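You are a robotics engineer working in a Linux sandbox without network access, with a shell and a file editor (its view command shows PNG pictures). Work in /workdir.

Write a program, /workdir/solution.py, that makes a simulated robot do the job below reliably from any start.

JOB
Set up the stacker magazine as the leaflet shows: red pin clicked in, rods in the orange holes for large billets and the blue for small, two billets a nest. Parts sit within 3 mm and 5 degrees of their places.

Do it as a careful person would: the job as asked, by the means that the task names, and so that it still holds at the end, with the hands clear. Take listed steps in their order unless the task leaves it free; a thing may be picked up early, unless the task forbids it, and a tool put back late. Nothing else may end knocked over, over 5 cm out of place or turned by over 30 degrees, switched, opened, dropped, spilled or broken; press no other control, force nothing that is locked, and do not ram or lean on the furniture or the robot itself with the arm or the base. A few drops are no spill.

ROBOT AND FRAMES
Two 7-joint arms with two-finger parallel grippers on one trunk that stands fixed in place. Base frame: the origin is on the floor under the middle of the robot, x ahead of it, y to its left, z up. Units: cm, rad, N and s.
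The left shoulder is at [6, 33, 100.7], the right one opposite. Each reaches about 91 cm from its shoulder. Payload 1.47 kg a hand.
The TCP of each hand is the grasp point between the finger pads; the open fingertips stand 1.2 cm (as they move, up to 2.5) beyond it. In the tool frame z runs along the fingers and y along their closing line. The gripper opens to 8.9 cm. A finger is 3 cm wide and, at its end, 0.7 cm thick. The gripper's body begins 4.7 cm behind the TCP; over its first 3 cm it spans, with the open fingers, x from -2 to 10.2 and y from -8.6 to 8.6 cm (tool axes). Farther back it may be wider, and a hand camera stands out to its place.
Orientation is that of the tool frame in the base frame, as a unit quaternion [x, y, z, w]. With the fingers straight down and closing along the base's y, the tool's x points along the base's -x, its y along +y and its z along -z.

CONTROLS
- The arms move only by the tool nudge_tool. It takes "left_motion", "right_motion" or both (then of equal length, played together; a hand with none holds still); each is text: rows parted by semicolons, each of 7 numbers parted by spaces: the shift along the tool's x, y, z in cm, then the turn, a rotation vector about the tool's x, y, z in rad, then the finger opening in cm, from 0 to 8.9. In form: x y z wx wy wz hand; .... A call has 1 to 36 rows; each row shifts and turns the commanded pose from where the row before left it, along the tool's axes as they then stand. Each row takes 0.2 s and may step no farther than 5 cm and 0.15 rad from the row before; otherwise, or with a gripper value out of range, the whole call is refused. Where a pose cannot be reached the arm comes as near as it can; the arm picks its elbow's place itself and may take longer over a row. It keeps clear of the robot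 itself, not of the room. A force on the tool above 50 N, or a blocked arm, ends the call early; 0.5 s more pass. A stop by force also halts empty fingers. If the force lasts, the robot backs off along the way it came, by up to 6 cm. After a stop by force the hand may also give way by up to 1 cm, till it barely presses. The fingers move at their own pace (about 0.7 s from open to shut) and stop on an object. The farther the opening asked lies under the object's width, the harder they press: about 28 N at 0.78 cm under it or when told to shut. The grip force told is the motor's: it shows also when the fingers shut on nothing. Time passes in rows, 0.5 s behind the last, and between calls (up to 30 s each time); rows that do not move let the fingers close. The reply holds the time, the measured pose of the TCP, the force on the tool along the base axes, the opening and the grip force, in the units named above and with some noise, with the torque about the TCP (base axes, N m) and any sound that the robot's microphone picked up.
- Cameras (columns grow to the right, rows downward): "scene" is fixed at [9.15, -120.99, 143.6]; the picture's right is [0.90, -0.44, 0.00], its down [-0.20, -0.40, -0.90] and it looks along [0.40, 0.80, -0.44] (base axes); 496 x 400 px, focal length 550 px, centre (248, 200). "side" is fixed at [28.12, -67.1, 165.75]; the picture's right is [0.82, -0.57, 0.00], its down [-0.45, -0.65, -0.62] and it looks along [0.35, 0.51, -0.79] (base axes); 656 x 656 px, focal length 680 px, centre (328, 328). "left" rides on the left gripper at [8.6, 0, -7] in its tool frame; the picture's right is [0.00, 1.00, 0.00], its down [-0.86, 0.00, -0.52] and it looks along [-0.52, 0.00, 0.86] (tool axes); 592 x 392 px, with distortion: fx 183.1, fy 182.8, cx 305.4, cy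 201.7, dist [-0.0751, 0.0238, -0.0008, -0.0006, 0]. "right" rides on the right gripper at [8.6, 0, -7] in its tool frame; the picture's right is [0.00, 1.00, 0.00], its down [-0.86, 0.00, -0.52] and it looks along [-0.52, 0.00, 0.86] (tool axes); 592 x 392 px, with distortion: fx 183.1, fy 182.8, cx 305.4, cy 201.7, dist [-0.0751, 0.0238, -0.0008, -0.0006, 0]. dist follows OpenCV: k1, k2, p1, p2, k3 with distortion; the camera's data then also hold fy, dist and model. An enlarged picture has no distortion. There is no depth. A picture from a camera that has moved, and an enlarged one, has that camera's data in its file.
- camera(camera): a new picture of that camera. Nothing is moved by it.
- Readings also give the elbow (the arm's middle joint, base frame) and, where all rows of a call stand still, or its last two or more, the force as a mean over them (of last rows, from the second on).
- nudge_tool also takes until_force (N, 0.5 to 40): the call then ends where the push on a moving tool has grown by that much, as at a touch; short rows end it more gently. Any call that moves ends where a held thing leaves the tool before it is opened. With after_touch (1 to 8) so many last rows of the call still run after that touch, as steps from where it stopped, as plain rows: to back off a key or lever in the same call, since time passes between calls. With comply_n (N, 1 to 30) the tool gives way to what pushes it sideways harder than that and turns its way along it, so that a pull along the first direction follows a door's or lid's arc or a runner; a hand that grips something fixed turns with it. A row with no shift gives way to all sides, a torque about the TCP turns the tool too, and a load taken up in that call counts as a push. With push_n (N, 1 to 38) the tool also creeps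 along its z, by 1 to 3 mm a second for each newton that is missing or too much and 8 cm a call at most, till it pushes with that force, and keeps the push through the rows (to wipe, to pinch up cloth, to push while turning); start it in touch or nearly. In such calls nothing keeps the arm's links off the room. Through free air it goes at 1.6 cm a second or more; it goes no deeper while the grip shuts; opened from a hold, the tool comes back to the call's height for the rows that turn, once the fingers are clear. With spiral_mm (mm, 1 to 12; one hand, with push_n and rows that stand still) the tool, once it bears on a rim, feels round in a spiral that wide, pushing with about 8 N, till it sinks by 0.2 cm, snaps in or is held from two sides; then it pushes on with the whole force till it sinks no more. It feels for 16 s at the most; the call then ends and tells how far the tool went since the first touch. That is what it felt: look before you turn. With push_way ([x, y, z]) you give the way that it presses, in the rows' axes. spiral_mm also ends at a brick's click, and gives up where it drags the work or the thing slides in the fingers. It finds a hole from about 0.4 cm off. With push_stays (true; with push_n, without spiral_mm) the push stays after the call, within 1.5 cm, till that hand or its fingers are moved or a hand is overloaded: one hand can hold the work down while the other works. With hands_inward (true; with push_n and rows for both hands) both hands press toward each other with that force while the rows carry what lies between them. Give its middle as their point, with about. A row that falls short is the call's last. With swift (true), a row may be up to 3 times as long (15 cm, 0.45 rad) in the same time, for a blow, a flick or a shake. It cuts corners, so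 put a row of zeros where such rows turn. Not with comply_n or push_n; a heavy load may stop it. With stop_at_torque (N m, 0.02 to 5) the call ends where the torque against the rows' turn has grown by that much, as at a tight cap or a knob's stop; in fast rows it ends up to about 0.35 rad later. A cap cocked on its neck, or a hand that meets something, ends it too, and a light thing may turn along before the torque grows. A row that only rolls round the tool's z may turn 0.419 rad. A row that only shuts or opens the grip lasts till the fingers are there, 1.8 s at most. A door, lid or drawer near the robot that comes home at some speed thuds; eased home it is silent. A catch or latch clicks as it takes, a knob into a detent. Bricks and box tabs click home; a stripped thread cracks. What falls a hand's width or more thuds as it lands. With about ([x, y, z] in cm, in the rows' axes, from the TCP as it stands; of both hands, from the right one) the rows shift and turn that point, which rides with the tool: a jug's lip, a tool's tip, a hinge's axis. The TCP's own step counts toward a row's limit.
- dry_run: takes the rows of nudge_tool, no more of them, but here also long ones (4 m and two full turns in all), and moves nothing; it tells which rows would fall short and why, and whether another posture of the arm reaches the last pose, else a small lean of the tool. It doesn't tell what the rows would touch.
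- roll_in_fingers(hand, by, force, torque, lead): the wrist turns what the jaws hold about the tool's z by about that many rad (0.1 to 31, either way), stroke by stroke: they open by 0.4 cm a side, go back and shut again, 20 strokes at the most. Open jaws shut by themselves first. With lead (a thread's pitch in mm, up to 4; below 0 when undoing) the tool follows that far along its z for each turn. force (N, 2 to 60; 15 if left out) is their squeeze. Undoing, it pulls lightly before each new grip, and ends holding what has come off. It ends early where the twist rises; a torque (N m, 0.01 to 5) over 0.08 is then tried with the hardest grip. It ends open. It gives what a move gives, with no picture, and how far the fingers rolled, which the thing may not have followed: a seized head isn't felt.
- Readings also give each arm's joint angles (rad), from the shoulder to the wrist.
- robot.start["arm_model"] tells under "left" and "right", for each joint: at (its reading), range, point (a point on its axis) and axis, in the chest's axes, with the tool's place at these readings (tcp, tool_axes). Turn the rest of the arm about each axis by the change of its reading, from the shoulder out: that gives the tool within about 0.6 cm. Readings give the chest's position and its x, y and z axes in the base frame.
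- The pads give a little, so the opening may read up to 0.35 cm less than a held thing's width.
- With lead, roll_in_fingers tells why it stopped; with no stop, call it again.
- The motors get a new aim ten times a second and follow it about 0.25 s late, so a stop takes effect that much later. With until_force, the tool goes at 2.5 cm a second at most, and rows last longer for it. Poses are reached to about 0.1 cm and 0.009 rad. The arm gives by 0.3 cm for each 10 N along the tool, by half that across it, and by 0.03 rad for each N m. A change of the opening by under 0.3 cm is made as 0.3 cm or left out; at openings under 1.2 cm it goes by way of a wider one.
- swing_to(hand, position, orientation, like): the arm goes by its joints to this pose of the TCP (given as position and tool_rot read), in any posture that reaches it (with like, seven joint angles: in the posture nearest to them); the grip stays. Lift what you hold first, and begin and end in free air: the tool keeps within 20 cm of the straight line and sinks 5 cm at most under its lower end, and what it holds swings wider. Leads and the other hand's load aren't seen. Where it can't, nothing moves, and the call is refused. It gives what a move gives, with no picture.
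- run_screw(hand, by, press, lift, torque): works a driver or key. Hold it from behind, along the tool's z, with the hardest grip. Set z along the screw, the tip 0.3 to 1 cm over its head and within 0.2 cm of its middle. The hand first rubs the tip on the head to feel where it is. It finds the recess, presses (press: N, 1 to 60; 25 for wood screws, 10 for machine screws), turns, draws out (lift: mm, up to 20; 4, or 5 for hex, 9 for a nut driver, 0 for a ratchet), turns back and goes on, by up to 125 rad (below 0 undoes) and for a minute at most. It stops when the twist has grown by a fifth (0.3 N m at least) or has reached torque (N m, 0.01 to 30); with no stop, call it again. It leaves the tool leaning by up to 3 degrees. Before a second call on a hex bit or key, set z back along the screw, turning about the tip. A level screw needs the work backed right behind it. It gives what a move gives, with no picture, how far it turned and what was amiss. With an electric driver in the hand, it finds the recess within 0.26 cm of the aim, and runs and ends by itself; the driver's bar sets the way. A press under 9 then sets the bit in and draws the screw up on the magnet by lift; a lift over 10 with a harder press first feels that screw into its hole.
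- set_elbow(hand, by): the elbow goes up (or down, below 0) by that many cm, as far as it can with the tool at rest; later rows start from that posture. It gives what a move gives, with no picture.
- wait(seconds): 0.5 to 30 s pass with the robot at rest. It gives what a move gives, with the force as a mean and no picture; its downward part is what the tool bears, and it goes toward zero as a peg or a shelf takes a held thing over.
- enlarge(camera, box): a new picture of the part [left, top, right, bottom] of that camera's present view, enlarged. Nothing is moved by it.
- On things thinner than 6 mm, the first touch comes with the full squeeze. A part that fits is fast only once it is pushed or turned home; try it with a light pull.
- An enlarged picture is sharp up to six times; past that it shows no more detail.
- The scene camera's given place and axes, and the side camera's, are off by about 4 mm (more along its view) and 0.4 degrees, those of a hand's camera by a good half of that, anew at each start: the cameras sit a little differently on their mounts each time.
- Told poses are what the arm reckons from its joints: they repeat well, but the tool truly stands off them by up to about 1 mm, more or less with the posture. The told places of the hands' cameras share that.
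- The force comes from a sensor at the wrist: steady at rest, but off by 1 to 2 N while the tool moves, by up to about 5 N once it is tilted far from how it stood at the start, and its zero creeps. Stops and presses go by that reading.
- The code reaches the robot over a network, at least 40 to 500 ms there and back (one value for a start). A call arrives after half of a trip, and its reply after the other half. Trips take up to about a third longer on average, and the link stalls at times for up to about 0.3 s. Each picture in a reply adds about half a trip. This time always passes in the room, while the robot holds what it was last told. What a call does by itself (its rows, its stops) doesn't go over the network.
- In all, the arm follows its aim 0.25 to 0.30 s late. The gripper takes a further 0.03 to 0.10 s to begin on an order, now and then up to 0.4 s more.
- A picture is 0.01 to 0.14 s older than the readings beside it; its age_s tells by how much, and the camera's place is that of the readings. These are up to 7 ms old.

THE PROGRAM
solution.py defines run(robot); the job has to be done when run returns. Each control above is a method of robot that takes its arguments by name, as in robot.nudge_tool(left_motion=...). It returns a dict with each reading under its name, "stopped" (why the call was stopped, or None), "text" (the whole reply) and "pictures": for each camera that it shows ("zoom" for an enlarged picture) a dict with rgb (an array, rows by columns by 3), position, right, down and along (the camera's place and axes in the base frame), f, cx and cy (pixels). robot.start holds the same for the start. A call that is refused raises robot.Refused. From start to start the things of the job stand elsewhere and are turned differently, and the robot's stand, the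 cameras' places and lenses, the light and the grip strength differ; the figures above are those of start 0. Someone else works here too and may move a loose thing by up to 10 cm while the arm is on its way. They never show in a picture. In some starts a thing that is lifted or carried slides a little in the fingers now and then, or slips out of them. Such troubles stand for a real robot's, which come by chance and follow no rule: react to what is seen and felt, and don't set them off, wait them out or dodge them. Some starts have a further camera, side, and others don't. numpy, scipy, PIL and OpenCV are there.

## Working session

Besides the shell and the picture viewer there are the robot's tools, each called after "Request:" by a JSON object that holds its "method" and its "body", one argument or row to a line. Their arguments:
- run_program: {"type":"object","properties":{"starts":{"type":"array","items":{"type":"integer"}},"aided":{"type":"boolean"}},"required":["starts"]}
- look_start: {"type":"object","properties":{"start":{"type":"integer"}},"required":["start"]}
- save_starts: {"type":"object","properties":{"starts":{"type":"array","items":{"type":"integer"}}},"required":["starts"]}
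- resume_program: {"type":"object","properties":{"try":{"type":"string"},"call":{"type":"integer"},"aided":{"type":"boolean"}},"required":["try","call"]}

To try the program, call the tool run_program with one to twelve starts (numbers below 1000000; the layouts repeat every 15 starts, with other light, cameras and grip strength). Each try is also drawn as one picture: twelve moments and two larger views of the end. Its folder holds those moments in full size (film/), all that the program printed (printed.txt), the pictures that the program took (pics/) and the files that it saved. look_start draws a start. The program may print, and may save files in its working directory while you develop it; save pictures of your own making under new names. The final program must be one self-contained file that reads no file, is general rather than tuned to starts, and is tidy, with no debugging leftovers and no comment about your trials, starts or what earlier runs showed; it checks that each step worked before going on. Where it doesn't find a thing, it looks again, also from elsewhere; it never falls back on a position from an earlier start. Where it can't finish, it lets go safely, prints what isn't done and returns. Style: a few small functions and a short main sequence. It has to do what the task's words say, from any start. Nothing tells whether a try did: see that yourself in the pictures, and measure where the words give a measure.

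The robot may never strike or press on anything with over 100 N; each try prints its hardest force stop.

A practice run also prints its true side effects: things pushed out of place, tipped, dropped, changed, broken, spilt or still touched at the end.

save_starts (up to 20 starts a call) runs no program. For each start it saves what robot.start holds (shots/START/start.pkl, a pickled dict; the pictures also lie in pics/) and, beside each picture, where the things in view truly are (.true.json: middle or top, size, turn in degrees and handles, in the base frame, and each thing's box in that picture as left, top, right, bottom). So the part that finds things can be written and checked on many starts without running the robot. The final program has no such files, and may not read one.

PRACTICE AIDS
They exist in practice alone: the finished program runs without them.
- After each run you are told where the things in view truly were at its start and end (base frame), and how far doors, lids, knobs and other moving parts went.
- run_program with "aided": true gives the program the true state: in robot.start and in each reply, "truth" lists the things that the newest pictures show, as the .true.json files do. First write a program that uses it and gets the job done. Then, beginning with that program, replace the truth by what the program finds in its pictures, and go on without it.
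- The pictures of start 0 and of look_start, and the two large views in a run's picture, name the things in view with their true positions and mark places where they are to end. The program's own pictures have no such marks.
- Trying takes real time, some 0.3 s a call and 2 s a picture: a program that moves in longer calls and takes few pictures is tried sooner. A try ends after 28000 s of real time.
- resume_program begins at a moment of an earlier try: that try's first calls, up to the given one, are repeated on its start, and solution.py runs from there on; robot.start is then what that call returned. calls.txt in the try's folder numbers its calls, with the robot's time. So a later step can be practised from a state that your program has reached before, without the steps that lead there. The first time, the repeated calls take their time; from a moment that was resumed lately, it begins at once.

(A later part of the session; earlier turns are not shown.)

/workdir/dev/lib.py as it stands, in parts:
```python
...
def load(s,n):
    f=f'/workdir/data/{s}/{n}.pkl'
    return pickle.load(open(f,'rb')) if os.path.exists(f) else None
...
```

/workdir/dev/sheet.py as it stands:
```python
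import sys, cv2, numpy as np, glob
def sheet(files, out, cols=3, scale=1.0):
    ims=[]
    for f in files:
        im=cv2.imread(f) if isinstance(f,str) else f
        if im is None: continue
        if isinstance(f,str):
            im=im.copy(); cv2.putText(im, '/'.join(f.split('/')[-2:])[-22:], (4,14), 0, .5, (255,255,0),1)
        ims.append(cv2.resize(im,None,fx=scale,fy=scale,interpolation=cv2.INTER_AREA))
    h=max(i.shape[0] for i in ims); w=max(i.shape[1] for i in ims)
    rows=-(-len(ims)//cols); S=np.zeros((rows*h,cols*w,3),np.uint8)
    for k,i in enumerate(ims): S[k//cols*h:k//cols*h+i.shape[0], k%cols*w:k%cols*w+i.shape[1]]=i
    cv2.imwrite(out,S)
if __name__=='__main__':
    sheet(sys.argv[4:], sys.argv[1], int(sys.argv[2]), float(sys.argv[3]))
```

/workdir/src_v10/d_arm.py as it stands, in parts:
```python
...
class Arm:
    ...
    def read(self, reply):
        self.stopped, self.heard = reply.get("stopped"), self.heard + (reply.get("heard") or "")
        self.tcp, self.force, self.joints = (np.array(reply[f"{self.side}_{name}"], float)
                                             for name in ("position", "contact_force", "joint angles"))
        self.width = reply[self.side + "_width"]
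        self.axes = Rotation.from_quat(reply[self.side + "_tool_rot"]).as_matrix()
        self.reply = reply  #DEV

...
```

View /workdir/tmp/o.png

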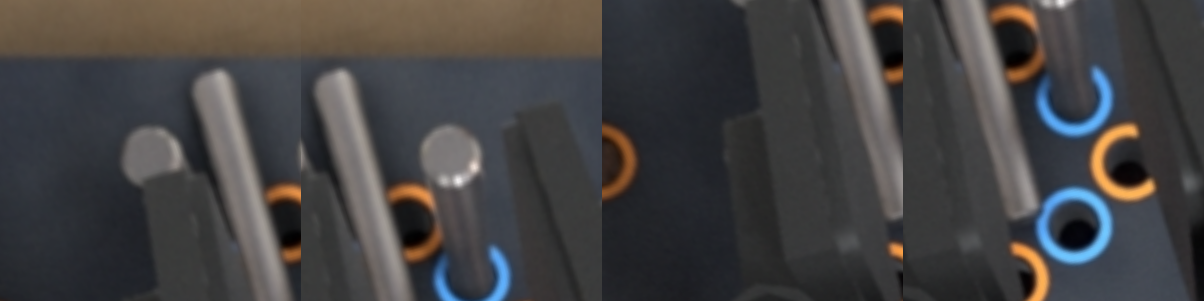

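```bash
cd /workdir && python - <<'EOF'
import glob,re,numpy as np
rows=[]
for f in sorted(glob.glob('runs/*/log.txt')):
    if int(f[5:8])<20: continue
    L=open(f).read().split('\n'); tilt=None
    for i,l in enumerate(L):
        m=re.search(r' t(-?\d+) w',l)
        if m: tilt=int(m.group(1))
        m=re.match(r'\s+circle \[\s*(\S+)\s+(\S+)\s+(\S+)\s*\] off \[\s*(\S+)\s+(\S+)\s*\] r (\S+) of (\S+) score (\S+) share (\S+) (\w+)',l)
        if m: rows.append((f[5:-8],tilt,*[float(x) for x in m.groups()[:9]],m.group(10)=='True'))
A=np.array([r[1:] for r in rows],float)
for name,sel in (('rod plate',(A[:,7]==0.6)&(A[:,3]>83.9)&(A[:,3]<85)),('rod rack',(A[:,7]==0.6)&(A[:,3]<83.9)),('billet',A[:,7]>1)):
    B=A[sel]; print(name,len(B),'score pct',np.percentile(B[:,8],[0,0.5,1,2,5,10,50]).round(2),'share',np.percentile(B[:,9],[0,0.5,1,2,5,10,50]).round(2))
    for r,s in zip(rows,sel):
        if s and (r[9]<0.5 or r[10]<0.65) : print('   ',r)
EOF
```

```text
rod plate 717 score pct [0.21 0.42 0.54 0.56 0.59 0.62 0.7 ] share [0.58 0.64 0.65 0.67 0.7  0.74 0.92]
    ('023_start53', 40, 75.33, -30.09, 84.4, 0.11, -0.08, 0.664, 0.6, 0.65, 0.62, True)
    ('024_start63', 65, 73.86, -6.75, 84.31, 0.12, -0.53, 0.682, 0.6, 0.21, 0.63, False)
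    ('024_start63', 65, 70.29, -10.35, 84.31, -0.09, -0.38, 0.636, 0.6, 0.27, 0.77, False)
    ('024_start64', 65, 75.22, 2.98, 84.18, -0.42, 0.26, 0.502, 0.6, 0.22, 0.58, False)
    ('025_start68', 75, 68.78, -7.02, 84.2, -0.56, -0.58, 0.518, 0.6, 0.26, 0.65, False)
    ('027_start108', 50, 75.3, -19.98, 84.32, -0.06, 0.05, 0.655, 0.6, 0.76, 0.6, True)
rod rack 1526 score pct [0.4  0.43 0.6  0.75 0.91 0.92 0.94] share [0.7  0.8  0.87 0.9  0.93 0.95 1.  ]
    ('022_start52', 30, 78.01, 48.48, 83.6, 0.4, -0.41, 0.461, 0.6, 0.42, 0.93, False)
    ('022_start52', 30, 77.98, 48.47, 83.6, 0.43, -0.38, 0.461, 0.6, 0.4, 1.0, False)
    ('022_start52', 30, 78.01, 48.47, 83.6, 0.41, -0.39, 0.459, 0.6, 0.41, 0.93, False)
    ('022_start52', 30, 78.02, 48.48, 83.6, 0.43, -0.34, 0.46, 0.6, 0.4, 0.98, False)
    ('022_start52', 30, 78.03, 48.45, 83.6, 0.39, -0.32, 0.46, 0.6, 0.42, 1.0, False)
    ('022_start55', 30, 73.19, 28.39, 83.55, 0.38, -0.33, 0.471, 0.6, 0.45, 0.98, False)
    ('022_start55', 30, 73.18, 28.39, 83.55, 0.38, -0.36, 0.472, 0.6, 0.48, 1.0, False)
    ('022_start55', 30, 73.19, 28.38, 83.55, 0.37, -0.34, 0.47, 0.6, 0.43, 0.98, False)
    ('022_start55', 30, 73.16, 28.39, 83.55, 0.41, -0.31, 0.47, 0.6, 0.47, 1.0, False)
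    ('022_start55', 30, 73.23, 28.37, 83.55, 0.35, -0.37, 0.47, 0.6, 0.45, 0.98, False)
    ('022_start57', 30, 77.84, 38.37, 83.49, 0.43, -0.32, 0.456, 0.6, 0.43, 1.0, False)
    ('022_start57', 30, 77.87, 38.42, 83.49, 0.41, -0.37, 0.456, 0.6, 0.42, 1.0, False)
    ('022_start57', 30, 77.91, 38.37, 83.49, 0.35, -0.27, 0.455, 0.6, 0.43, 0.98, False)
    ('022_start57', 30, 77.84, 38.39, 83.49, 0.39, -0.37, 0.452, 0.6, 0.42, 0.97, False)
    ('022_start57', 30, 77.88, 38.36, 83.49, 0.41, -0.33, 0.456, 0.6, 0.45, 0.9, False)
billet 1641 score pct [0.   0.09 0.41 0.43 0.48 0.51 0.75] share [0.08 0.55 0.65 0.72 0.78 0.82 0.95]
    ('021_start45', 30, 54.87, -40.03, 78.14, -0.03, -1.18, 2.633, 2.6, 0.01, 0.55, False)
    ('021_start45', 30, 54.87, -40.03, 78.14, 0.64, -0.89, 2.583, 2.6, 0.01, 0.32, False)
    ('022_start50', 30, 56.22, -9.88, 78.06, 1.14, -0.01, 1.82, 1.8, 0.03, 0.55, False)
    ('022_start53', 30, 71.98, -7.2, 90.73, 0.18, 0.23, 2.518, 2.6, 0.46, 0.83, True)
    ('022_start53', 50, 71.99, -29.98, 90.99, 0.12, -0.01, 2.493, 2.6, 0.49, 0.93, True)
    ('022_start54', 30, 72.05, 2.74, 90.91, 0.07, 0.04, 2.499, 2.6, 0.48, 0.87, True)
    ('022_start54', 30, 71.98, -19.97, 90.81, -0.0, -0.08, 2.481, 2.6, 0.47, 0.85, True)
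    ('023_start52', 40, 72.05, 23.0, 90.67, 0.1, 0.03, 2.506, 2.6, 0.46, 0.73, True)
    ('023_start52', 40, 72.04, -0.0, 90.75, 0.12, 0.02, 2.51, 2.6, 0.43, 0.83, True)
    ('023_start57', 40, 72.05, 13.0, 90.6, 0.07, 0.18, 2.426, 2.6, 0.41, 0.9, False)
    ('023_start57', 40, 72.07, -9.99, 90.63, 0.1, -0.03, 2.523, 2.6, 0.42, 0.83, True)
    ('023_start57', 50, 72.02, 1.48, 90.61, 0.17, 0.03, 1.68, 1.8, 0.44, 0.77, False)
    ('023_start57', 50, 72.04, 1.5, 85.2, 0.07, 0.0, 1.815, 1.8, 0.45, 0.97, True)
    ('023_start57', 50, 72.04, 1.5, 85.2, 0.14, -0.02, 1.8, 1.8, 0.47, 0.98, True)
    ('023_start58', 40, 72.04, -2.05, 90.68, 0.06, 0.08, 2.505, 2.6, 0.47, 0.92, True)
    ('023_start58', 50, 71.98, -13.52, 85.25, 0.05, 0.03, 1.801, 1.8, 0.49, 0.88, True)
    ('024_start60', 30, 64.23, -55.07, 78.05, 0.82, 0.8, 1.874, 1.8, 0.01, 0.15, False)
    ('024_start61', 40, 72.03, 3.04, 90.76, -0.04, -0.02, 2.49, 2.6, 0.41, 0.83, True)
    ('024_start61', 40, 72.02, 2.99, 90.64, 0.0, 0.04, 2.518, 2.6, 0.44, 0.8, True)
    ('024_start61', 40, 71.98, 3.03, 90.64, -0.07, 0.02, 2.521, 2.6, 0.47, 0.85, True)
    ('024_start61', 65, 71.97, 3.0, 91.07, -0.11, -0.06, 2.428, 2.6, 0.43, 0.72, False)
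    ('024_start61', 30, 72.0, 2.94, 90.66, 0.04, 0.12, 2.468, 2.6, 0.47, 0.9, True)
    ('024_start61', 30, 71.99, 3.02, 85.28, 0.62, 0.59, 2.804, 2.6, 0.33, 0.92, False)
    ('024_start61', 50, 73.2, 3.52, 85.28, -0.29, 0.1, 2.8, 2.6, 0.49, 0.97, False)
    ('024_start61', 50, 73.2, 3.52, 85.28, -0.22, 0.1, 2.784, 2.6, 0.48, 0.95, False)
    ('024_start61', 50, 73.2, 3.52, 85.28, -0.26, 0.16, 2.793, 2.6, 0.49, 0.98, False)
    ('024_start61', 50, 73.2, 3.52, 85.28, -0.27, 0.08, 2.803, 2.6, 0.49, 0.98, False)
    ('024_start61', 50, 73.2, 3.52, 85.28, -0.26, 0.1, 2.788, 2.6, 0.48, 0.98, False)
    ('024_start61', 50, 73.2, 3.52, 85.28, -0.24, 0.09, 2.796, 2.6, 0.49, 0.97, False)
    ('024_start61', 50, 73.2, 3.52, 85.28, -0.25, 0.14, 2.798, 2.6, 0.47, 0.97, False)
    ('024_start62', 40, 71.98, 7.98, 90.6, -0.03, 0.23, 2.566, 2.6, 0.49, 0.65, True)
    ('024_start63', 40, 72.0, 2.92, 90.83, 0.05, -0.03, 2.499, 2.6, 0.42, 0.98, True)
    ('024_start63', 40, 72.08, -20.09, 90.72, 0.09, -0.02, 2.502, 2.6, 0.42, 0.97, True)
    ('024_start63', 40, 72.1, -20.05, 81.31, 0.41, 0.0, 2.473, 2.6, 0.29, 0.57, False)
    ('024_start64', 40, 71.87, 2.98, 90.65, 0.02, -0.02, 2.525, 2.6, 0.4, 0.82, True)
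    ('024_start66', 40, 72.03, 8.02, 90.56, 0.01, -0.04, 2.547, 2.6, 0.48, 0.82, True)
    ('024_start66', 0, 71.97, 8.04, 55.22, -1.55, 0.01, 2.259, 2.6, 0.09, 0.55, False)
    ('025_start67', 40, 72.07, -0.13, 90.68, 0.01, -0.05, 2.551, 2.6, 0.49, 0.8, True)
    ('025_start67', 50, 72.06, 11.4, 85.25, 0.01, -0.1, 1.808, 1.8, 0.48, 1.0, True)
    ('025_start70', 40, 71.98, -20.03, 81.26, 0.07, -0.13, 2.583, 2.6, 0.46, 0.9, True)
    ('025_start71', 40, 72.01, 2.94, 90.62, 0.05, 0.03, 2.563, 2.6, 0.45, 0.73, True)
    ('025_start71', 40, 71.92, -20.04, 90.63, 0.08, 0.05, 2.494, 2.6, 0.4, 0.9, True)
    ('027_start100', 40, 71.99, 3.01, 90.89, 0.04, -0.04, 2.577, 2.6, 0.52, 0.63, True)
    ('027_start100', 30, 76.17, -52.81, 78.09, -0.14, -0.61, 1.733, 1.8, 0.0, 0.08, False)
    ('027_start102', 40, 72.02, 13.01, 90.69, -0.01, 0.02, 2.524, 2.6, 0.43, 0.92, True)
    ('027_start102', 50, 72.01, 1.5, 85.26, -0.06, -0.07, 1.793, 1.8, 0.43, 0.95, True)
    ('027_start102', 40, 71.96, -10.03, 90.74, 0.02, 0.01, 2.531, 2.6, 0.42, 1.0, True)
    ('027_start103', 40, 56.17, -40.14, 78.05, 0.8, -0.22, 2.57, 2.6, 0.06, 0.3, False)
    ('027_start103', 50, 72.0, -13.57, 85.25, 0.05, -0.03, 1.807, 1.8, 0.47, 0.98, True)
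    ('027_start104', 40, 72.04, 8.01, 90.66, 0.01, -0.01, 2.547, 2.6, 0.41, 0.83, True)
    ('027_start104', 40, 55.84, -15.72, 78.03, 0.37, 0.64, 2.533, 2.6, 0.0, 0.35, False)
    ('027_start104', 40, 72.02, -15.03, 90.7, 0.09, 0.06, 2.56, 2.6, 0.46, 0.78, True)
    ('027_start105', 40, 71.97, 2.97, 90.72, 0.01, 0.04, 2.524, 2.6, 0.42, 0.83, True)
    ('027_start105', 40, 71.99, -20.02, 90.63, 0.06, 0.08, 2.533, 2.6, 0.43, 0.98, True)
    ('027_start105', 50, 71.97, -8.49, 85.22, -0.02, 0.01, 1.812, 1.8, 0.49, 0.9, True)
    ('027_start106', 40, 72.07, 2.92, 90.72, 0.04, 0.02, 2.509, 2.6, 0.42, 0.93, True)
    ('027_start106', 40, 72.12, -20.09, 90.71, 0.03, 0.04, 2.524, 2.6, 0.46, 0.97, True)
    ('027_start107', 40, 71.96, 8.03, 90.62, 0.03, -0.0, 2.56, 2.6, 0.5, 0.63, True)
    ('027_start107', 30, 71.98, -3.65, 90.46, 0.08, -0.04, 1.771, 1.8, 0.61, 0.63, True)
    ('027_start107', 40, 72.02, -14.97, 90.66, 0.01, 0.02, 2.576, 2.6, 0.45, 0.65, True)
    ('027_start107', 30, 72.0, -3.56, 90.37, -0.0, -0.02, 1.775, 1.8, 0.65, 0.63, True)
    ('027_start107', 50, 71.98, -3.52, 85.27, -0.06, -0.03, 1.806, 1.8, 0.48, 1.0, True)
    ('027_start108', 50, 71.97, -8.48, 85.32, -0.06, 0.03, 1.804, 1.8, 0.48, 0.98, True)
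    ('027_start109', 40, 66.42, -34.29, 78.12, 0.52, -0.46, 2.577, 2.6, 0.09, 0.6, False)
    ('027_start109', 40, 72.03, -8.51, 90.59, 0.03, -0.08, 1.732, 1.8, 0.46, 0.92, True)
    ('027_start109', 40, 72.02, -8.53, 85.32, -0.02, 0.03, 1.796, 1.8, 0.48, 0.97, True)
    ('027_start109', 50, 72.02, -8.53, 85.32, -0.02, 0.04, 1.797, 1.8, 0.43, 0.95, True)
    ('028_start111', 40, 72.02, 8.05, 90.63, 0.02, -0.04, 2.533, 2.6, 0.41, 0.93, True)
    ('028_start111', 40, 72.03, -14.94, 90.62, -0.03, -0.08, 2.525, 2.6, 0.45, 1.0, True)
    ('028_start113', 40, 71.93, -7.16, 90.74, 0.08, -0.01, 2.521, 2.6, 0.48, 0.85, True)
    ('028_start113', 50, 71.84, -30.11, 90.69, 0.17, 0.06, 2.525, 2.6, 0.49, 0.95, True)
    ('028_start113', 50, 71.87, -18.62, 85.2, 0.15, -0.13, 1.803, 1.8, 0.46, 0.95, True)
    ('028_start113', 50, 71.87, -18.62, 85.2, 0.07, -0.03, 1.803, 1.8, 0.47, 0.95, True)
    ('028_start114', 40, 72.07, 2.93, 90.78, -0.0, 0.07, 2.548, 2.6, 0.48, 0.93, True)
    ('028_start115', 40, 72.02, -20.03, 81.25, 0.01, 0.01, 2.559, 2.6, 0.48, 0.9, True)
    ('028_start115', 50, 72.03, -8.53, 85.25, -0.09, 0.05, 1.785, 1.8, 0.42, 0.98, True)
    ('028_start116', 40, 72.09, 2.92, 90.76, 0.0, -0.02, 2.524, 2.6, 0.43, 0.93, True)
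    ('028_start117', 40, 49.47, -30.29, 78.07, -0.35, -0.36, 2.607, 2.6, 0.1, 0.47, False)
    ('028_start118', 50, 71.98, -13.57, 85.45, -0.27, -0.02, 1.818, 1.8, 0.49, 0.93, True)
    ('028_start118', 50, 71.98, -13.57, 85.45, -0.02, 0.01, 1.82, 1.8, 0.49, 0.93, True)
    ('028_start119', 40, 72.0, 7.95, 81.26, -0.21, -0.04, 2.591, 2.6, 0.48, 0.9, True)
    ('028_start119', 40, 71.92, -15.03, 90.64, 0.08, 0.04, 2.56, 2.6, 0.43, 0.78, True)
    ('028_start120', 40, 71.98, 2.98, 90.73, 0.08, -0.06, 2.519, 2.6, 0.46, 0.85, True)
    ('028_start120', 40, 71.91, -20.01, 90.65, 0.04, -0.04, 2.52, 2.6, 0.49, 1.0, True)
    ('028_start120', 40, 71.91, -20.04, 81.21, 0.04, 0.02, 2.571, 2.6, 0.48, 0.97, True)
    ('028_start120', 50, 71.97, -8.54, 85.21, -0.1, -0.2, 1.799, 1.8, 0.46, 0.95, True)
    ('028_start120', 50, 71.97, -8.54, 85.21, 0.1, -0.03, 1.799, 1.8, 0.47, 0.97, True)
    ('028_start121', 40, 72.03, 2.95, 90.8, -0.02, 0.05, 2.516, 2.6, 0.46, 0.85, True)
    ('028_start121', 50, 71.99, -8.48, 85.31, 0.02, -0.01, 1.793, 1.8, 0.43, 1.0, True)
    ('029_start125', 40, 71.93, 8.0, 90.85, 0.03, 0.0, 2.519, 2.6, 0.46, 0.82, True)
    ('029_start127', 50, 72.01, 11.42, 85.1, 0.07, 0.04, 1.8, 1.8, 0.42, 0.95, True)
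    ('029_start128', 50, 71.97, -18.5, 85.26, -0.13, -0.02, 1.798, 1.8, 0.49, 0.95, True)
    ('029_start129', 40, 72.06, 2.93, 90.71, -0.03, 0.08, 2.526, 2.6, 0.42, 0.82, True)
    ('029_start129', 40, 71.97, -20.1, 90.81, 0.02, 0.08, 2.518, 2.6, 0.42, 1.0, True)
    ('029_start129', 40, 71.95, -20.06, 81.28, 0.15, -0.09, 2.58, 2.6, 0.47, 0.92, True)
    ('029_start130', 40, 71.99, -20.03, 81.32, 0.1, -0.15, 2.561, 2.6, 0.48, 0.87, True)
    ('029_start130', 50, 71.99, -8.53, 85.32, -0.03, 0.11, 1.785, 1.8, 0.47, 0.95, True)
    ('029_start134', 40, 71.4, -47.44, 78.05, -0.93, 0.03, 2.779, 2.6, 0.01, 0.13, False)
    ('029_start134', 40, 71.98, 7.95, 90.59, 0.03, 0.08, 2.547, 2.6, 0.45, 0.83, True)
    ('029_start134', 50, 72.0, -3.53, 85.25, -0.1, 0.05, 1.805, 1.8, 0.49, 0.95, True)
    ('029_start136', 40, 71.98, 2.89, 90.72, 0.03, -0.0, 2.505, 2.6, 0.42, 0.83, True)
    ('029_start136', 50, 71.98, -8.6, 85.27, -0.04, -0.1, 1.809, 1.8, 0.48, 0.98, True)
    ('029_start140', 40, 71.99, 8.06, 90.54, -0.02, 0.05, 2.521, 2.6, 0.49, 0.82, True)
    ('029_start155', 50, 72.03, -3.51, 85.33, -0.0, 0.01, 1.818, 1.8, 0.48, 0.92, True)
    ('034_start226', 40, 72.1, 2.96, 90.71, -0.05, -0.04, 2.532, 2.6, 0.42, 0.85, True)
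    ('034_start226', 30, 72.04, -20.04, 90.54, -0.02, -0.01, 2.546, 2.6, 0.48, 0.93, True)
    ('034_start226', 50, 72.05, -8.52, 85.21, 0.04, -0.09, 1.8, 1.8, 0.45, 0.98, True)
    ('034_start305', 40, 71.98, 7.9, 90.57, 0.07, 0.12, 2.551, 2.6, 0.48, 0.78, True)
    ('034_start307', 40, 71.97, 23.0, 90.69, 0.02, -0.02, 2.527, 2.6, 0.48, 0.83, True)
    ('034_start307', 40, 72.0, 0.03, 90.69, 0.01, -0.01, 2.525, 2.6, 0.45, 1.0, True)
    ('034_start307', 40, 71.95, 0.0, 81.24, 0.23, -0.15, 2.589, 2.6, 0.49, 0.9, True)
    ('034_start307', 50, 71.97, 11.5, 85.24, 0.16, 0.02, 1.8, 1.8, 0.48, 0.95, True)
    ('034_start307', 50, 71.97, 11.5, 85.24, 0.13, 0.01, 1.799, 1.8, 0.48, 0.88, True)
```

```bash
cd /workdir && cat > dev/events.py <<'EOF'
# for final runs: the two last close pictures before each later survey, and the survey's first two
import sys,glob,json
from sheet import sheet
from PIL import Image, ImageDraw
rows=[]
for r in sys.argv[1:]:
    r=glob.glob(f'/workdir/runs/{r}')[0]
    fs=sorted(glob.glob(r+'/pics/*_zoom.json')); J=[json.load(open(f)) for f in fs]
    wide=[j['position'][2]>115.5 and j['along'][2]<-0.99 for j in J]
    for i in range(14,len(J)):
        if wide[i] and not wide[i-1]:
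            rows.append([(r[-3:],fs[k][:-5]+'.png') for k in (i-2,i-1,i,min(i+1,len(J)-1))])
W,H=380,252
out=Image.new('RGB',(4*W,H*len(rows)))
for y,row in enumerate(rows):
    for x,(n,f) in enumerate(row):
        im=Image.open(f).convert('RGB').resize((W,H),Image.LANCZOS); ImageDraw.Draw(im).text((3,3),n+' '+f[-12:-9],fill=(0,255,255)); out.paste(im,(x*W,y*H))
out.save('/workdir/tmp/s.png'); print(len(rows))
EOF
cd dev && python events.py 039_start418 039_start423 041_start433; cat ../runs/039_start4{18,23}/printed.txt
```

```text
5
Looking again: a rod does not sit in its place
Looking again: a large billet has been moved
Looking again: a rod was lost in lifting
Looking again: a rod does not sit in its place
```

View /workdir/tmp/s.png

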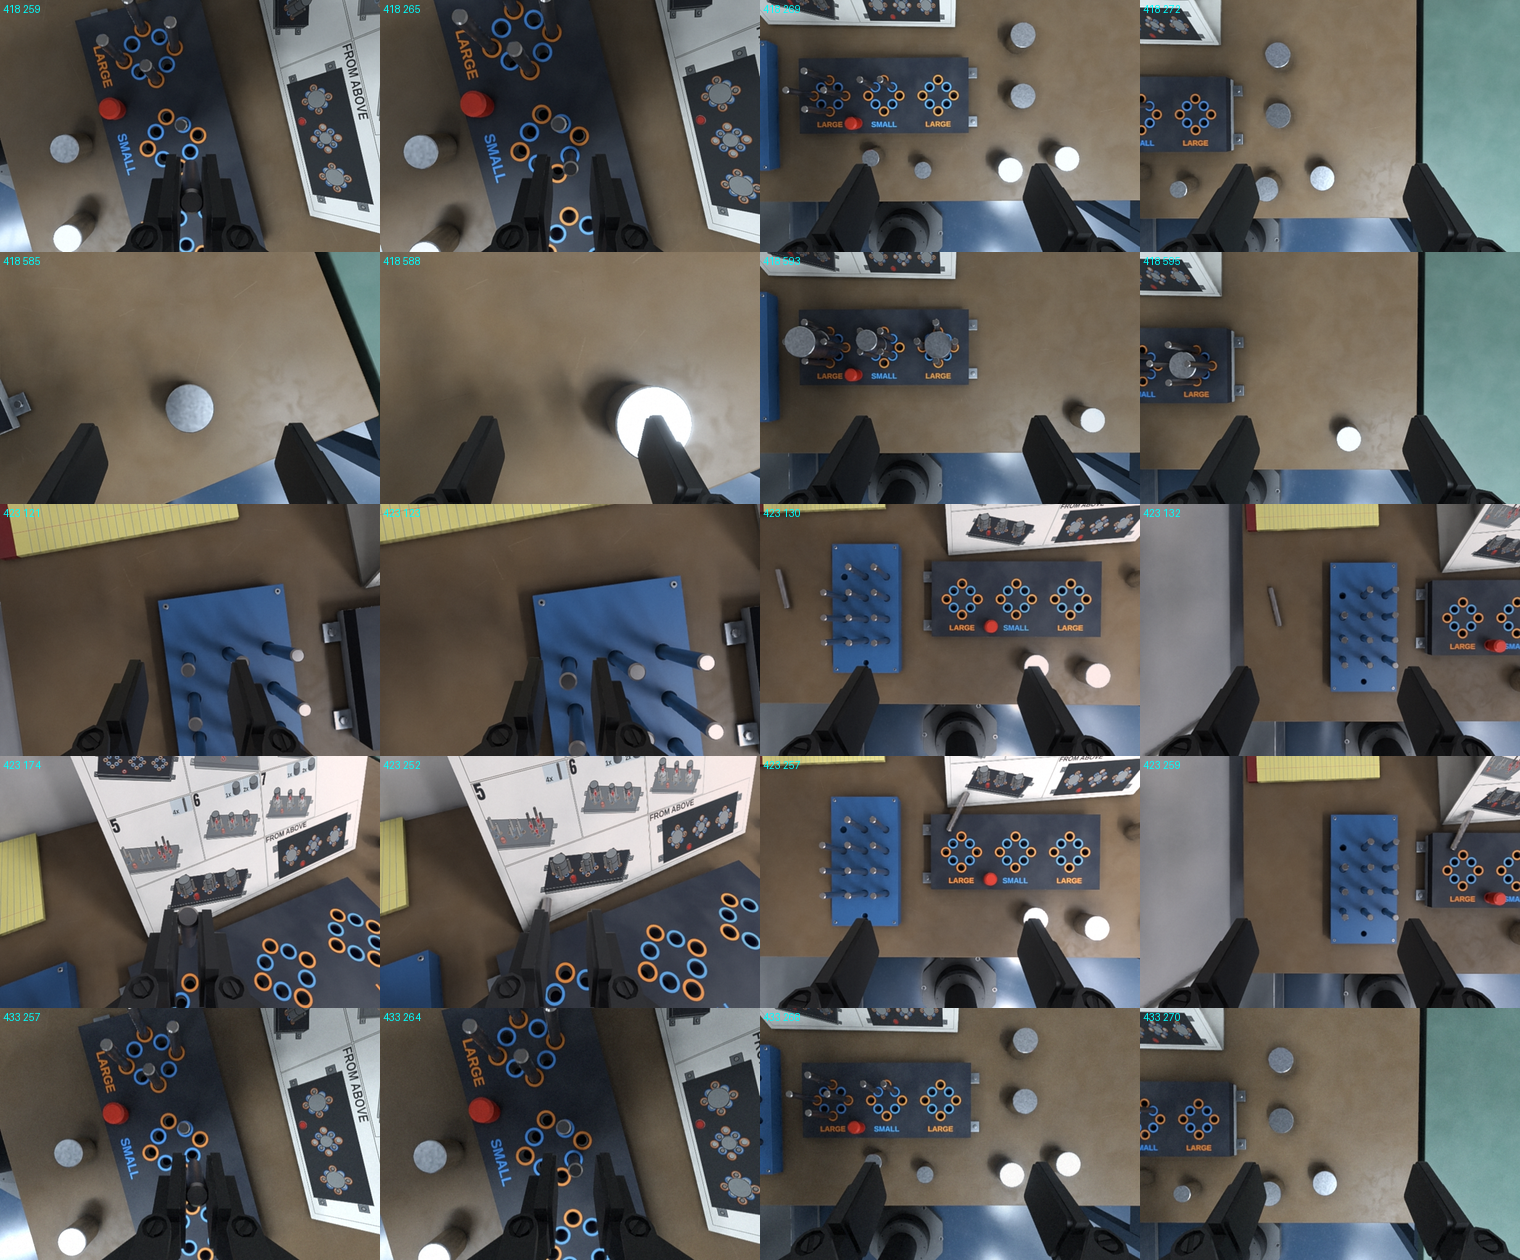

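```bash
cd /workdir && cat > dev/pic2call.py <<'EOF'
import sys,glob
r=glob.glob(f'/workdir/runs/{sys.argv[1]}')[0]
pics=[f[-12:-9] for f in sorted(glob.glob(r+'/pics/*_zoom.png'))]
calls=[l.split()[0] for l in open(r+'/calls.txt') if 'enlarge' in l]
m=dict(zip(pics,calls)); print({p:m[p] for p in sys.argv[2:]})
EOF
python dev/pic2call.py 039_start423 174 252; sed -n 140,235p runs/039_start423/calls.txt | awk '{printf "%s:%s:%s ", $1,$2,substr($4,1,1)}'; echo
cat > tmp/probe.py <<'EOF'
import numpy as np, math
from scipy.spatial.transform import Rotation
def run(robot):
    r2 = robot.camera(camera="scene")
    r = robot.wait(seconds=0.5)
    print(r["text"])
    for side in ("left","right"):
        R = Rotation.from_quat(r[side+"_tool_rot"]).as_matrix()
        print(side, r[side+"_position"], R.T.round(3).tolist(), r[side+"_width"])
    for t in r2["truth"]:
        if "rod" in t["name"] and (t.get("tilt",0) > 1 or t["centre"][2] > 80.5): print({k:v for k,v in t.items() if k!="box"})
EOF
cp tmp/probe.py solution.py; grep -n "^ROD\|^PIN\|^LARGE\|^SMALL\|HOLE_DEPTH\|RACK_DEPTH" src/a_head.py
```

```text
{'174': '147', '252': '219'}
140:251.9:n 141:252.9:n 142:254.1:n 143:256.1:n 144:258.1:s 145:260.4:s 146:261.2:n 147:261.3:e 148:262.6:n 149:266.8:n 150:268.3:n 151:269.5:n 152:270.7:n 153:271.9:n 154:273.1:n 155:274.2:n 156:275.4:n 157:276.2:n 158:278.0:n 159:279.0:n 160:280.6:n 161:281.8:n 162:283.0:n 163:284.2:n 164:285.4:n 165:286.6:n 166:287.8:n 167:289.0:n 168:289.8:n 169:290.8:n 170:291.8:n 171:293.4:n 172:294.6:n 173:295.8:n 174:297.0:n 175:298.1:n 176:299.3:n 177:300.5:n 178:301.3:n 179:302.3:n 180:304.1:n 181:305.7:n 182:306.9:n 183:308.1:n 184:309.2:n 185:310.4:n 186:311.6:n 187:312.8:n 188:313.6:n 189:314.6:n 190:315.6:n 191:317.3:n 192:318.5:n 193:319.7:n 194:320.9:n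 195:322.0:n 196:323.2:n 197:324.4:n 198:325.2:n 199:326.2:n 200:327.3:n 201:329.0:n 202:330.2:n 203:331.4:n 204:332.6:n 205:333.8:n 206:335.0:n 207:336.2:n 208:337.4:n 209:338.6:n 210:339.7:n 211:340.9:n 212:342.1:n 213:343.3:n 214:344.5:n 215:345.7:n 216:346.9:n 217:347.9:n 218:349.3:n 219:349.4:e 220:350.6:n 221:352.1:s 222:353.7:s 223:355.1:n 224:355.2:e 225:356.8:s 226:356.8:e 227:358.6:s 228:360.4:s 229:360.4:e 230:362.9:s 231:362.9:e 232:367.9:s 233:368.0:e 234:370.3:s 235:370.4:e 
30:HOLE_DEPTH, RACK_DEPTH, PIN_SHAFT = 2.0, 2.1, 1.8
33:PIN_OUTLINE = [(1, [(0, 0.95), (0.3, 1.2), (1.75, 1.2), (2.0, 1.0)]), (1, [(2.0, 0.85), (2.8, 0.85)]),
47:PIN = Kind("pin", 1, 1.2, 4.6, ((0.3, 2.4), (-0.25, 2.4), (1.2, 2.4), (5.0, 1.0)))
48:ROD = Kind("rod", 12, 0.6, 9.0, ((1.1, 1.2), (2.8, 1.2), (4.5, 1.2)))
49:LARGE = Kind("large billet", 4, 2.6, 4.0, ((0.5, 5.2), (2.0, 5.2)))
50:SMALL = Kind("small billet", 2, 1.8, 4.0, ((0.3, 3.6), (2.0, 3.6)))
```

Request:
{"method": "resume_program", "body": {
  "try": "039_start423",
  "call": 149,
  "aided": true
}}

```text
start 423: the program ran to its end; ended at 268 s after 2 calls; force stops 0; side effects: mg rod9 is still touched; picture: runs/045_start423/film.png
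truly, at the start (base frame, cm): guide rod middle [63.1, 28.6, 78.9], turned -90.0 degrees; guide rod middle [63.1, 24.0, 78.9], turned -90.0 degrees; guide rod middle [63.1, 19.4, 78.9], turned -90.0 degrees; guide rod middle [67.7, 28.6, 78.9], turned -90.0 degrees; guide rod middle [67.7, 24.0, 78.9], turned -90.0 degrees; guide rod middle [67.7, 19.4, 78.9], turned -90.0 degrees; guide rod middle [72.3, 28.6, 78.9], turned -90.0 degrees; guide rod middle [72.3, 24.0, 78.9], turned -90.0 degrees; guide rod middle [72.3, 19.4, 78.9], turned -90.0 degrees; guide rod middle [76.9, 28.6, 78.9], turned -90.0 degrees; guide rod middle [76.9, 24.0, 78.9], turned -90.0 degrees; guide rod middle [76.9, 19.4, 78.9], turned -90.0 degrees; large billet middle [54.8, -42.2, 76.0], turned -126.0 degrees; small billet middle [83.9, -43.2, 76.0], turned -121.0 degrees; large billet middle [55.9, -25.5, 76.0], turned 178.0 degrees; large billet middle [68.6, -56.2, 76.0], turned 156.0 degrees
truly, at the end (base frame, cm): guide rod middle [63.1, 28.6, 78.9], turned -90.0 degrees; guide rod middle [63.1, 24.0, 78.9], turned -90.0 degrees; guide rod middle [63.1, 19.4, 78.9], turned -90.0 degrees; guide rod middle [67.7, 28.6, 78.9], turned -90.0 degrees; guide rod middle [67.7, 24.0, 78.9], turned -90.0 degrees; guide rod middle [67.7, 19.4, 78.9], turned -90.0 degrees; guide rod middle [72.3, 28.6, 78.9], turned -90.0 degrees; guide rod middle [72.3, 24.0, 78.9], turned -90.0 degrees; guide rod middle [72.3, 19.4, 78.9], turned -90.0 degrees; guide rod middle [76.1, 2.6, 82.4], turned -64.0 degrees; guide rod middle [76.9, 24.0, 78.9], turned -90.0 degrees; guide rod middle [76.9, 19.4, 78.9], turned -90.0 degrees; large billet middle [54.8, -42.2, 76.0], turned -126.0 degrees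; small billet middle [83.9, -43.2, 76.0], turned -121.0 degrees; large billet middle [55.9, -25.5, 76.0], turned 178.0 degrees; large billet middle [68.6, -56.2, 76.0], turned 156.0 degrees
t: 268.0
left_position: [73.15, 3.85, 86.27]
left_tool_rot: [0.827, -0.166, 0.526, 0.11]
left_contact_force: [-1.6, 0.0, 0.3]
left_mean force: [-1.67, -0.14, 0.32]
left_moment: [0.09, 0.06, 0.07]
left_width: 1.2
left_grip_force: 19.3
left_joint angles: [0.403, 0.824, 0.016, 1.843, 0.019, -0.66, -0.014]
left_elbow: [29.0, 23.1, 116.78]
right_position: [34.01, -33.04, 107.74]
right_tool_rot: [1.0, 0.001, 0.002, -0.001]
right_contact_force: [0.1, 0.0, 0.5]
right_mean force: [0.18, 0.07, 0.43]
right_moment: [-0.02, 0.02, 0.0]
right_width: 8.88
right_grip_force: 0.0
right_joint angles: [-0.003, -0.679, 0.0, 2.313, 0.002, 1.506, -0.003]
right_elbow: [-8.28, -33.01, 126.8]
chest position: [0.02, -0.01, 100.71]
chest axes: [[1.0, 0.0, 0.0], [0.0, 1.0, 0.0], [0.0, 0.0, 1.0]]
left [73.15, 3.85, 86.27] [[0.392, -0.159, 0.906], [-0.39, -0.921, 0.007], [0.833, -0.356, -0.423]] 1.2
right [34.01, -33.04, 107.74] [[1.0, 0.002, 0.004], [0.002, -1.0, -0.002], [0.004, 0.002, -1.0]] 8.88
{'name': 'guide rod', 'centre': [76.1, 2.6, 82.4], 'size': [1.2, 1.2, 9.0], 'yaw': -64.0, 'tilt': 169, 'foot_top_z': [77.8, 86.9]}
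```

```bash
cd /workdir && cp tmp/solution_v10_final.py solution.py && python - <<'EOF'
import glob,re
for f in sorted(glob.glob('runs/*/log.txt')):
    if int(f[5:8])<20: continue
    T=open(f).read().split('\nMOVE ')
    for blk in T[1:]:
        head=blk.split('\n')[0]
        m=re.match(r'(\w+) rod \[(.*?)\] y(-?\d+) t(-?\d+) w 1.2 -> \[(.*?)\] y(-?\d+) t(-?\d+)',head)
        if not m or int(m.group(7))<60: continue
        top=[float(x) for x in m.group(5).split()]
        if top[2]<82: continue
        blk=blk.split('TROUBLE')[0] + ' TROUBLE '*('TROUBLE' in blk)
        pk=re.findall(r'put: short by \[(.*?)\]',blk); es=re.findall(r'eased: short by \[(.*?)\]',blk)
        if not pk: continue
        z=re.search(r'\[ *(\S+) +(\S+) +(\S+) *\] y[^\n]*\n *put: short by \[ *\S+ +\S+ +(\S+) *\]',blk)
        goalz=float(z.group(3))-float(z.group(4))
        held=re.findall(r'HELD \[.*?\] tilt (\d+)',blk)
        print(f[5:-8],'take t',m.group(4),'put t',m.group(7),'to',top,'tcp-top %.1f'%(goalz-top[2]),'pecks',len(pk),[p.split()[-1] for p in pk],[p.split()[-1] for p in es],held[:3],'TROUBLE'*('TROUBLE' in blk))
EOF
```

```text
023_start52 take t -15 put t 75 to [73.83, 9.72, 84.26] tcp-top -0.8 pecks 1 ['-0.27'] [] ['90', '90', '73'] 
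024_start60 take t -25 put t 65 to [73.79, -6.76, 84.25] tcp-top -0.6 pecks 1 ['0.18'] [] ['90', '90', '65'] 
024_start60 take t -25 put t 65 to [73.78, -10.35, 84.25] tcp-top -2.3 pecks 1 ['1.99'] ['-0.02'] ['90', '87', '67'] 
024_start60 take t -25 put t 65 to [70.2, -6.76, 84.25] tcp-top -0.6 pecks 1 ['-0.06'] [] ['90', '90', '77'] 
024_start60 take t -15 put t 75 to [70.2, -10.35, 84.25] tcp-top -2.5 pecks 1 ['0.15'] [] ['90', '90', '80'] 
024_start60 take t -15 put t 75 to [75.32, -20.06, 84.25] tcp-top -2.5 pecks 1 ['-0.1'] [] ['90', '90', '71'] 
024_start61 take t -25 put t 65 to [71.99, -0.32, 84.28] tcp-top -0.6 pecks 1 ['1.67'] ['-0.2'] ['90', '90', '75'] 
024_start61 take t -15 put t 75 to [68.65, 3.01, 84.28] tcp-top -0.8 pecks 1 ['1.45'] ['-0.63'] ['90', '71', '51'] TROUBLE
024_start61 take t -25 put t 65 to [68.65, 3.01, 84.28] tcp-top -0.7 pecks 5 ['1.68', '1.7', '1.66', '1.58', '1.54'] ['1.61', '1.65', '1.59', '1.5', '0.65'] ['90', '78', '68'] 
024_start61 take t -25 put t 65 to [73.79, -10.27, 84.28] tcp-top -0.6 pecks 1 ['-0.12'] [] ['90', '90', '79'] 
024_start61 take t -25 put t 65 to [70.21, -10.28, 84.28] tcp-top -2.3 pecks 1 ['-0.2'] [] ['90', '117', '146'] TROUBLE
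024_start61 take t -15 put t 75 to [70.21, -10.28, 84.28] tcp-top -0.9 pecks 1 ['-0.02'] [] ['90', '90', '72'] 
024_start61 take t -25 put t 65 to [72.01, -16.65, 84.28] tcp-top -0.7 pecks 8 ['1.87', '1.84', '1.84', '1.81', '1.76', '1.78', '1.73', '0.68'] ['1.87', '1.85', '1.82', '1.79', '1.75', '1.76', '1.71', '0.49'] ['90', '90', '56'] 
024_start62 take t -15 put t 75 to [70.19, -5.34, 84.17] tcp-top -0.8 pecks 1 ['0.18'] [] ['90', '90', '86'] 
024_start62 take t -25 put t 65 to [75.31, -15.05, 84.17] tcp-top -2.4 pecks 4 ['1.93', '1.91', '1.92', '-0.09'] ['1.92', '1.92', '1.9'] ['90', '88', '75'] TROUBLE
024_start62 take t -15 put t 75 to [71.97, -18.38, 84.17] tcp-top -2.6 pecks 1 ['0.07'] [] ['90', '90', '71'] TROUBLE
024_start63 take t -25 put t 65 to [73.86, -6.75, 84.31] tcp-top -0.6 pecks 1 ['-0.37'] [] ['90', '50'] TROUBLE
024_start63 take t -25 put t 65 to [73.86, -6.75, 84.31] tcp-top -0.7 pecks 1 ['2.05'] ['-0.65'] ['90', '88', '63'] TROUBLE
024_start63 take t -25 put t 65 to [73.87, -10.34, 84.31] tcp-top -0.6 pecks 5 ['1.89', '1.87', '1.82', '1.78', '-0.22'] ['1.86', '1.87', '1.81', '1.79'] ['90', '85', '64'] 
024_start63 take t -25 put t 65 to [70.28, -6.76, 84.31] tcp-top -0.7 pecks 1 ['0.22'] [] ['90', '90', '72'] 
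024_start63 take t -25 put t 65 to [70.29, -10.35, 84.31] tcp-top -0.6 pecks 1 ['1.2'] ['-0.69'] ['89', '126', '157'] TROUBLE
024_start63 take t -25 put t 65 to [70.29, -10.35, 84.31] tcp-top -0.6 pecks 1 ['1.54'] ['1.14'] ['90', '109', '126'] TROUBLE
024_start63 take t -25 put t 65 to [70.29, -10.35, 84.31] tcp-top -0.7 pecks 5 ['1.79', '1.78', '1.75', '1.73', '-0.27'] ['1.77', '1.77', '1.74', '1.72'] ['90', '93', '116'] 
024_start63 take t -25 put t 65 to [72.1, -16.72, 84.31] tcp-top -0.7 pecks 1 ['-0.1'] [] ['90', '90', '107'] 
024_start64 take t -25 put t 65 to [75.22, 2.98, 84.18] tcp-top -2.4 pecks 9 ['1.79', '1.8', '1.78', '1.75', '1.73', '1.65', '1.51', '1.31', '0.64'] ['1.79', '1.79', '1.78', '1.75', '1.71', '1.58', '1.35', '1.28', '0.59'] ['90', '90', '117'] TROUBLE
024_start64 take t -15 put t 75 to [71.87, 6.3, 84.18] tcp-top -2.5 pecks 1 ['-0.17'] [] ['90', '90', '107'] 
024_start64 take t -15 put t 75 to [71.89, -0.37, 84.18] tcp-top -0.7 pecks 1 ['-0.12'] [] ['90', '90', '79'] 
024_start64 take t -25 put t 65 to [73.7, -6.73, 84.18] tcp-top -0.6 pecks 8 ['1.99', '1.99', '1.95', '1.95', '1.92', '1.9', '1.87', '0.66'] ['1.98', '1.97', '1.95', '1.92', '1.91', '1.87', '1.85', '0.36'] ['90', '85', '58'] 
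024_start64 take t -25 put t 65 to [75.28, -20.02, 84.18] tcp-top -0.6 pecks 1 ['-0.14'] [] ['90', '90', '72'] TROUBLE
024_start66 take t -25 put t 65 to [71.97, 4.7, 84.22] tcp-top -0.6 pecks 1 ['-0.1'] [] ['90', '90', '64'] 
024_start66 take t -15 put t 75 to [73.77, -1.67, 84.22] tcp-top -0.8 pecks 1 ['-0.17'] [] ['90', '90', '110'] 
024_start66 take t -15 put t 75 to [70.18, -1.67, 84.22] tcp-top -0.9 pecks 1 ['-0.07'] [] ['90', '90', '68'] 
025_start67 take t -15 put t 75 to [73.84, 13.2, 84.25] tcp-top -0.8 pecks 1 ['1.87'] ['-0.06'] ['90', '90', '111'] 
025_start67 take t -15 put t 75 to [73.85, 9.61, 84.25] tcp-top -4.2 pecks 1 ['1.88'] ['-0.13'] ['90', '90', '95'] 
025_start67 take t -25 put t 65 to [72.1, -3.44, 84.25] tcp-top -0.7 pecks 1 ['0.11'] [] ['90', '90', '114'] 
025_start68 take t -25 put t 65 to [75.45, -7.07, 84.2] tcp-top -0.7 pecks 1 ['0.14'] [] ['90', '90', '58'] 
025_start68 take t -15 put t 75 to [72.14, -3.71, 84.2] tcp-top -2.6 pecks 1 ['0.17'] [] ['90', '90', '80'] 
025_start68 take t -15 put t 75 to [68.78, -7.02, 84.2] tcp-top -2.1 pecks 1 ['-0.08'] [] ['90', '54', '49'] TROUBLE
025_start68 take t -25 put t 65 to [68.78, -7.02, 84.2] tcp-top -0.6 pecks 1 ['0.08'] [] ['90', '90', '78'] 
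025_start68 take t -15 put t 75 to [68.78, -7.02, 84.2] tcp-top -0.8 pecks 1 ['-0.21'] [] ['90', '90', '110'] 
025_start69 take t -15 put t 75 to [72.03, 6.35, 84.25] tcp-top -0.9 pecks 1 ['-0.07'] [] ['90', '90', '109'] 
025_start69 take t -15 put t 75 to [72.01, -0.32, 84.25] tcp-top -0.8 pecks 1 ['0.03'] [] ['90', '90', '115'] 
025_start69 take t -15 put t 75 to [75.28, -20.0, 84.25] tcp-top -0.8 pecks 1 ['0.01'] [] ['90', '91', '101'] 
025_start70 take t -15 put t 75 to [71.98, -0.37, 84.26] tcp-top -2.5 pecks 1 ['-0.22'] [] ['90', '91', '97'] 
025_start70 take t -25 put t 65 to [68.65, 2.97, 84.26] tcp-top -0.6 pecks 1 ['-0.12'] [] ['90', '90', '76'] 
025_start70 take t -15 put t 75 to [73.78, -10.33, 84.26] tcp-top -0.8 pecks 1 ['-0.11'] [] ['90', '90', '111'] 
025_start70 take t -25 put t 65 to [63.18, 28.47, 83.46] tcp-top -0.7 pecks 1 ['-0.01'] [] ['90', '91', '102'] 
025_start70 take t -25 put t 65 to [68.65, -20.03, 84.26] tcp-top -0.6 pecks 1 ['0.03'] [] ['90', '90', '74'] 
025_start71 take t -15 put t 75 to [72.05, 6.31, 84.14] tcp-top -2.5 pecks 1 ['-0.11'] [] ['90', '90', '79'] 
025_start71 take t -25 put t 65 to [70.2, -6.73, 84.14] tcp-top -0.6 pecks 1 ['0.01'] [] ['90', '90', '74'] 
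025_start71 take t -25 put t 65 to [75.28, -20.04, 84.14] tcp-top -0.6 pecks 1 ['0.09'] [] ['90', '90', '79'] 
025_start71 take t -15 put t 75 to [68.61, -20.01, 84.14] tcp-top -2.5 pecks 1 ['-0.08'] [] ['90', '90', '70'] 
025_start72 take t -25 put t 65 to [73.89, 3.15, 84.42] tcp-top -0.6 pecks 1 ['-0.26'] [] ['90', '90', '75'] 
025_start72 take t -15 put t 75 to [73.87, -0.43, 84.42] tcp-top -2.5 pecks 1 ['-0.12'] [] ['90', '90', '98'] 
025_start72 take t -25 put t 65 to [70.31, 3.17, 84.42] tcp-top -0.6 pecks 1 ['0.07'] [] ['90', '90', '60'] 
027_start106 take t -15 put t 75 to [72.08, 6.26, 84.22] tcp-top -2.5 pecks 1 ['-0.08'] [] [] 
029_start140 take t -25 put t 65 to [71.95, 11.4, 84.12] tcp-top -0.6 pecks 1 ['-0.06'] [] [] 
040_start412 take t -15 put t 75 to [70.17, 9.67, 84.24] tcp-top -0.8 pecks 1 ['0.17'] [] [] 
```

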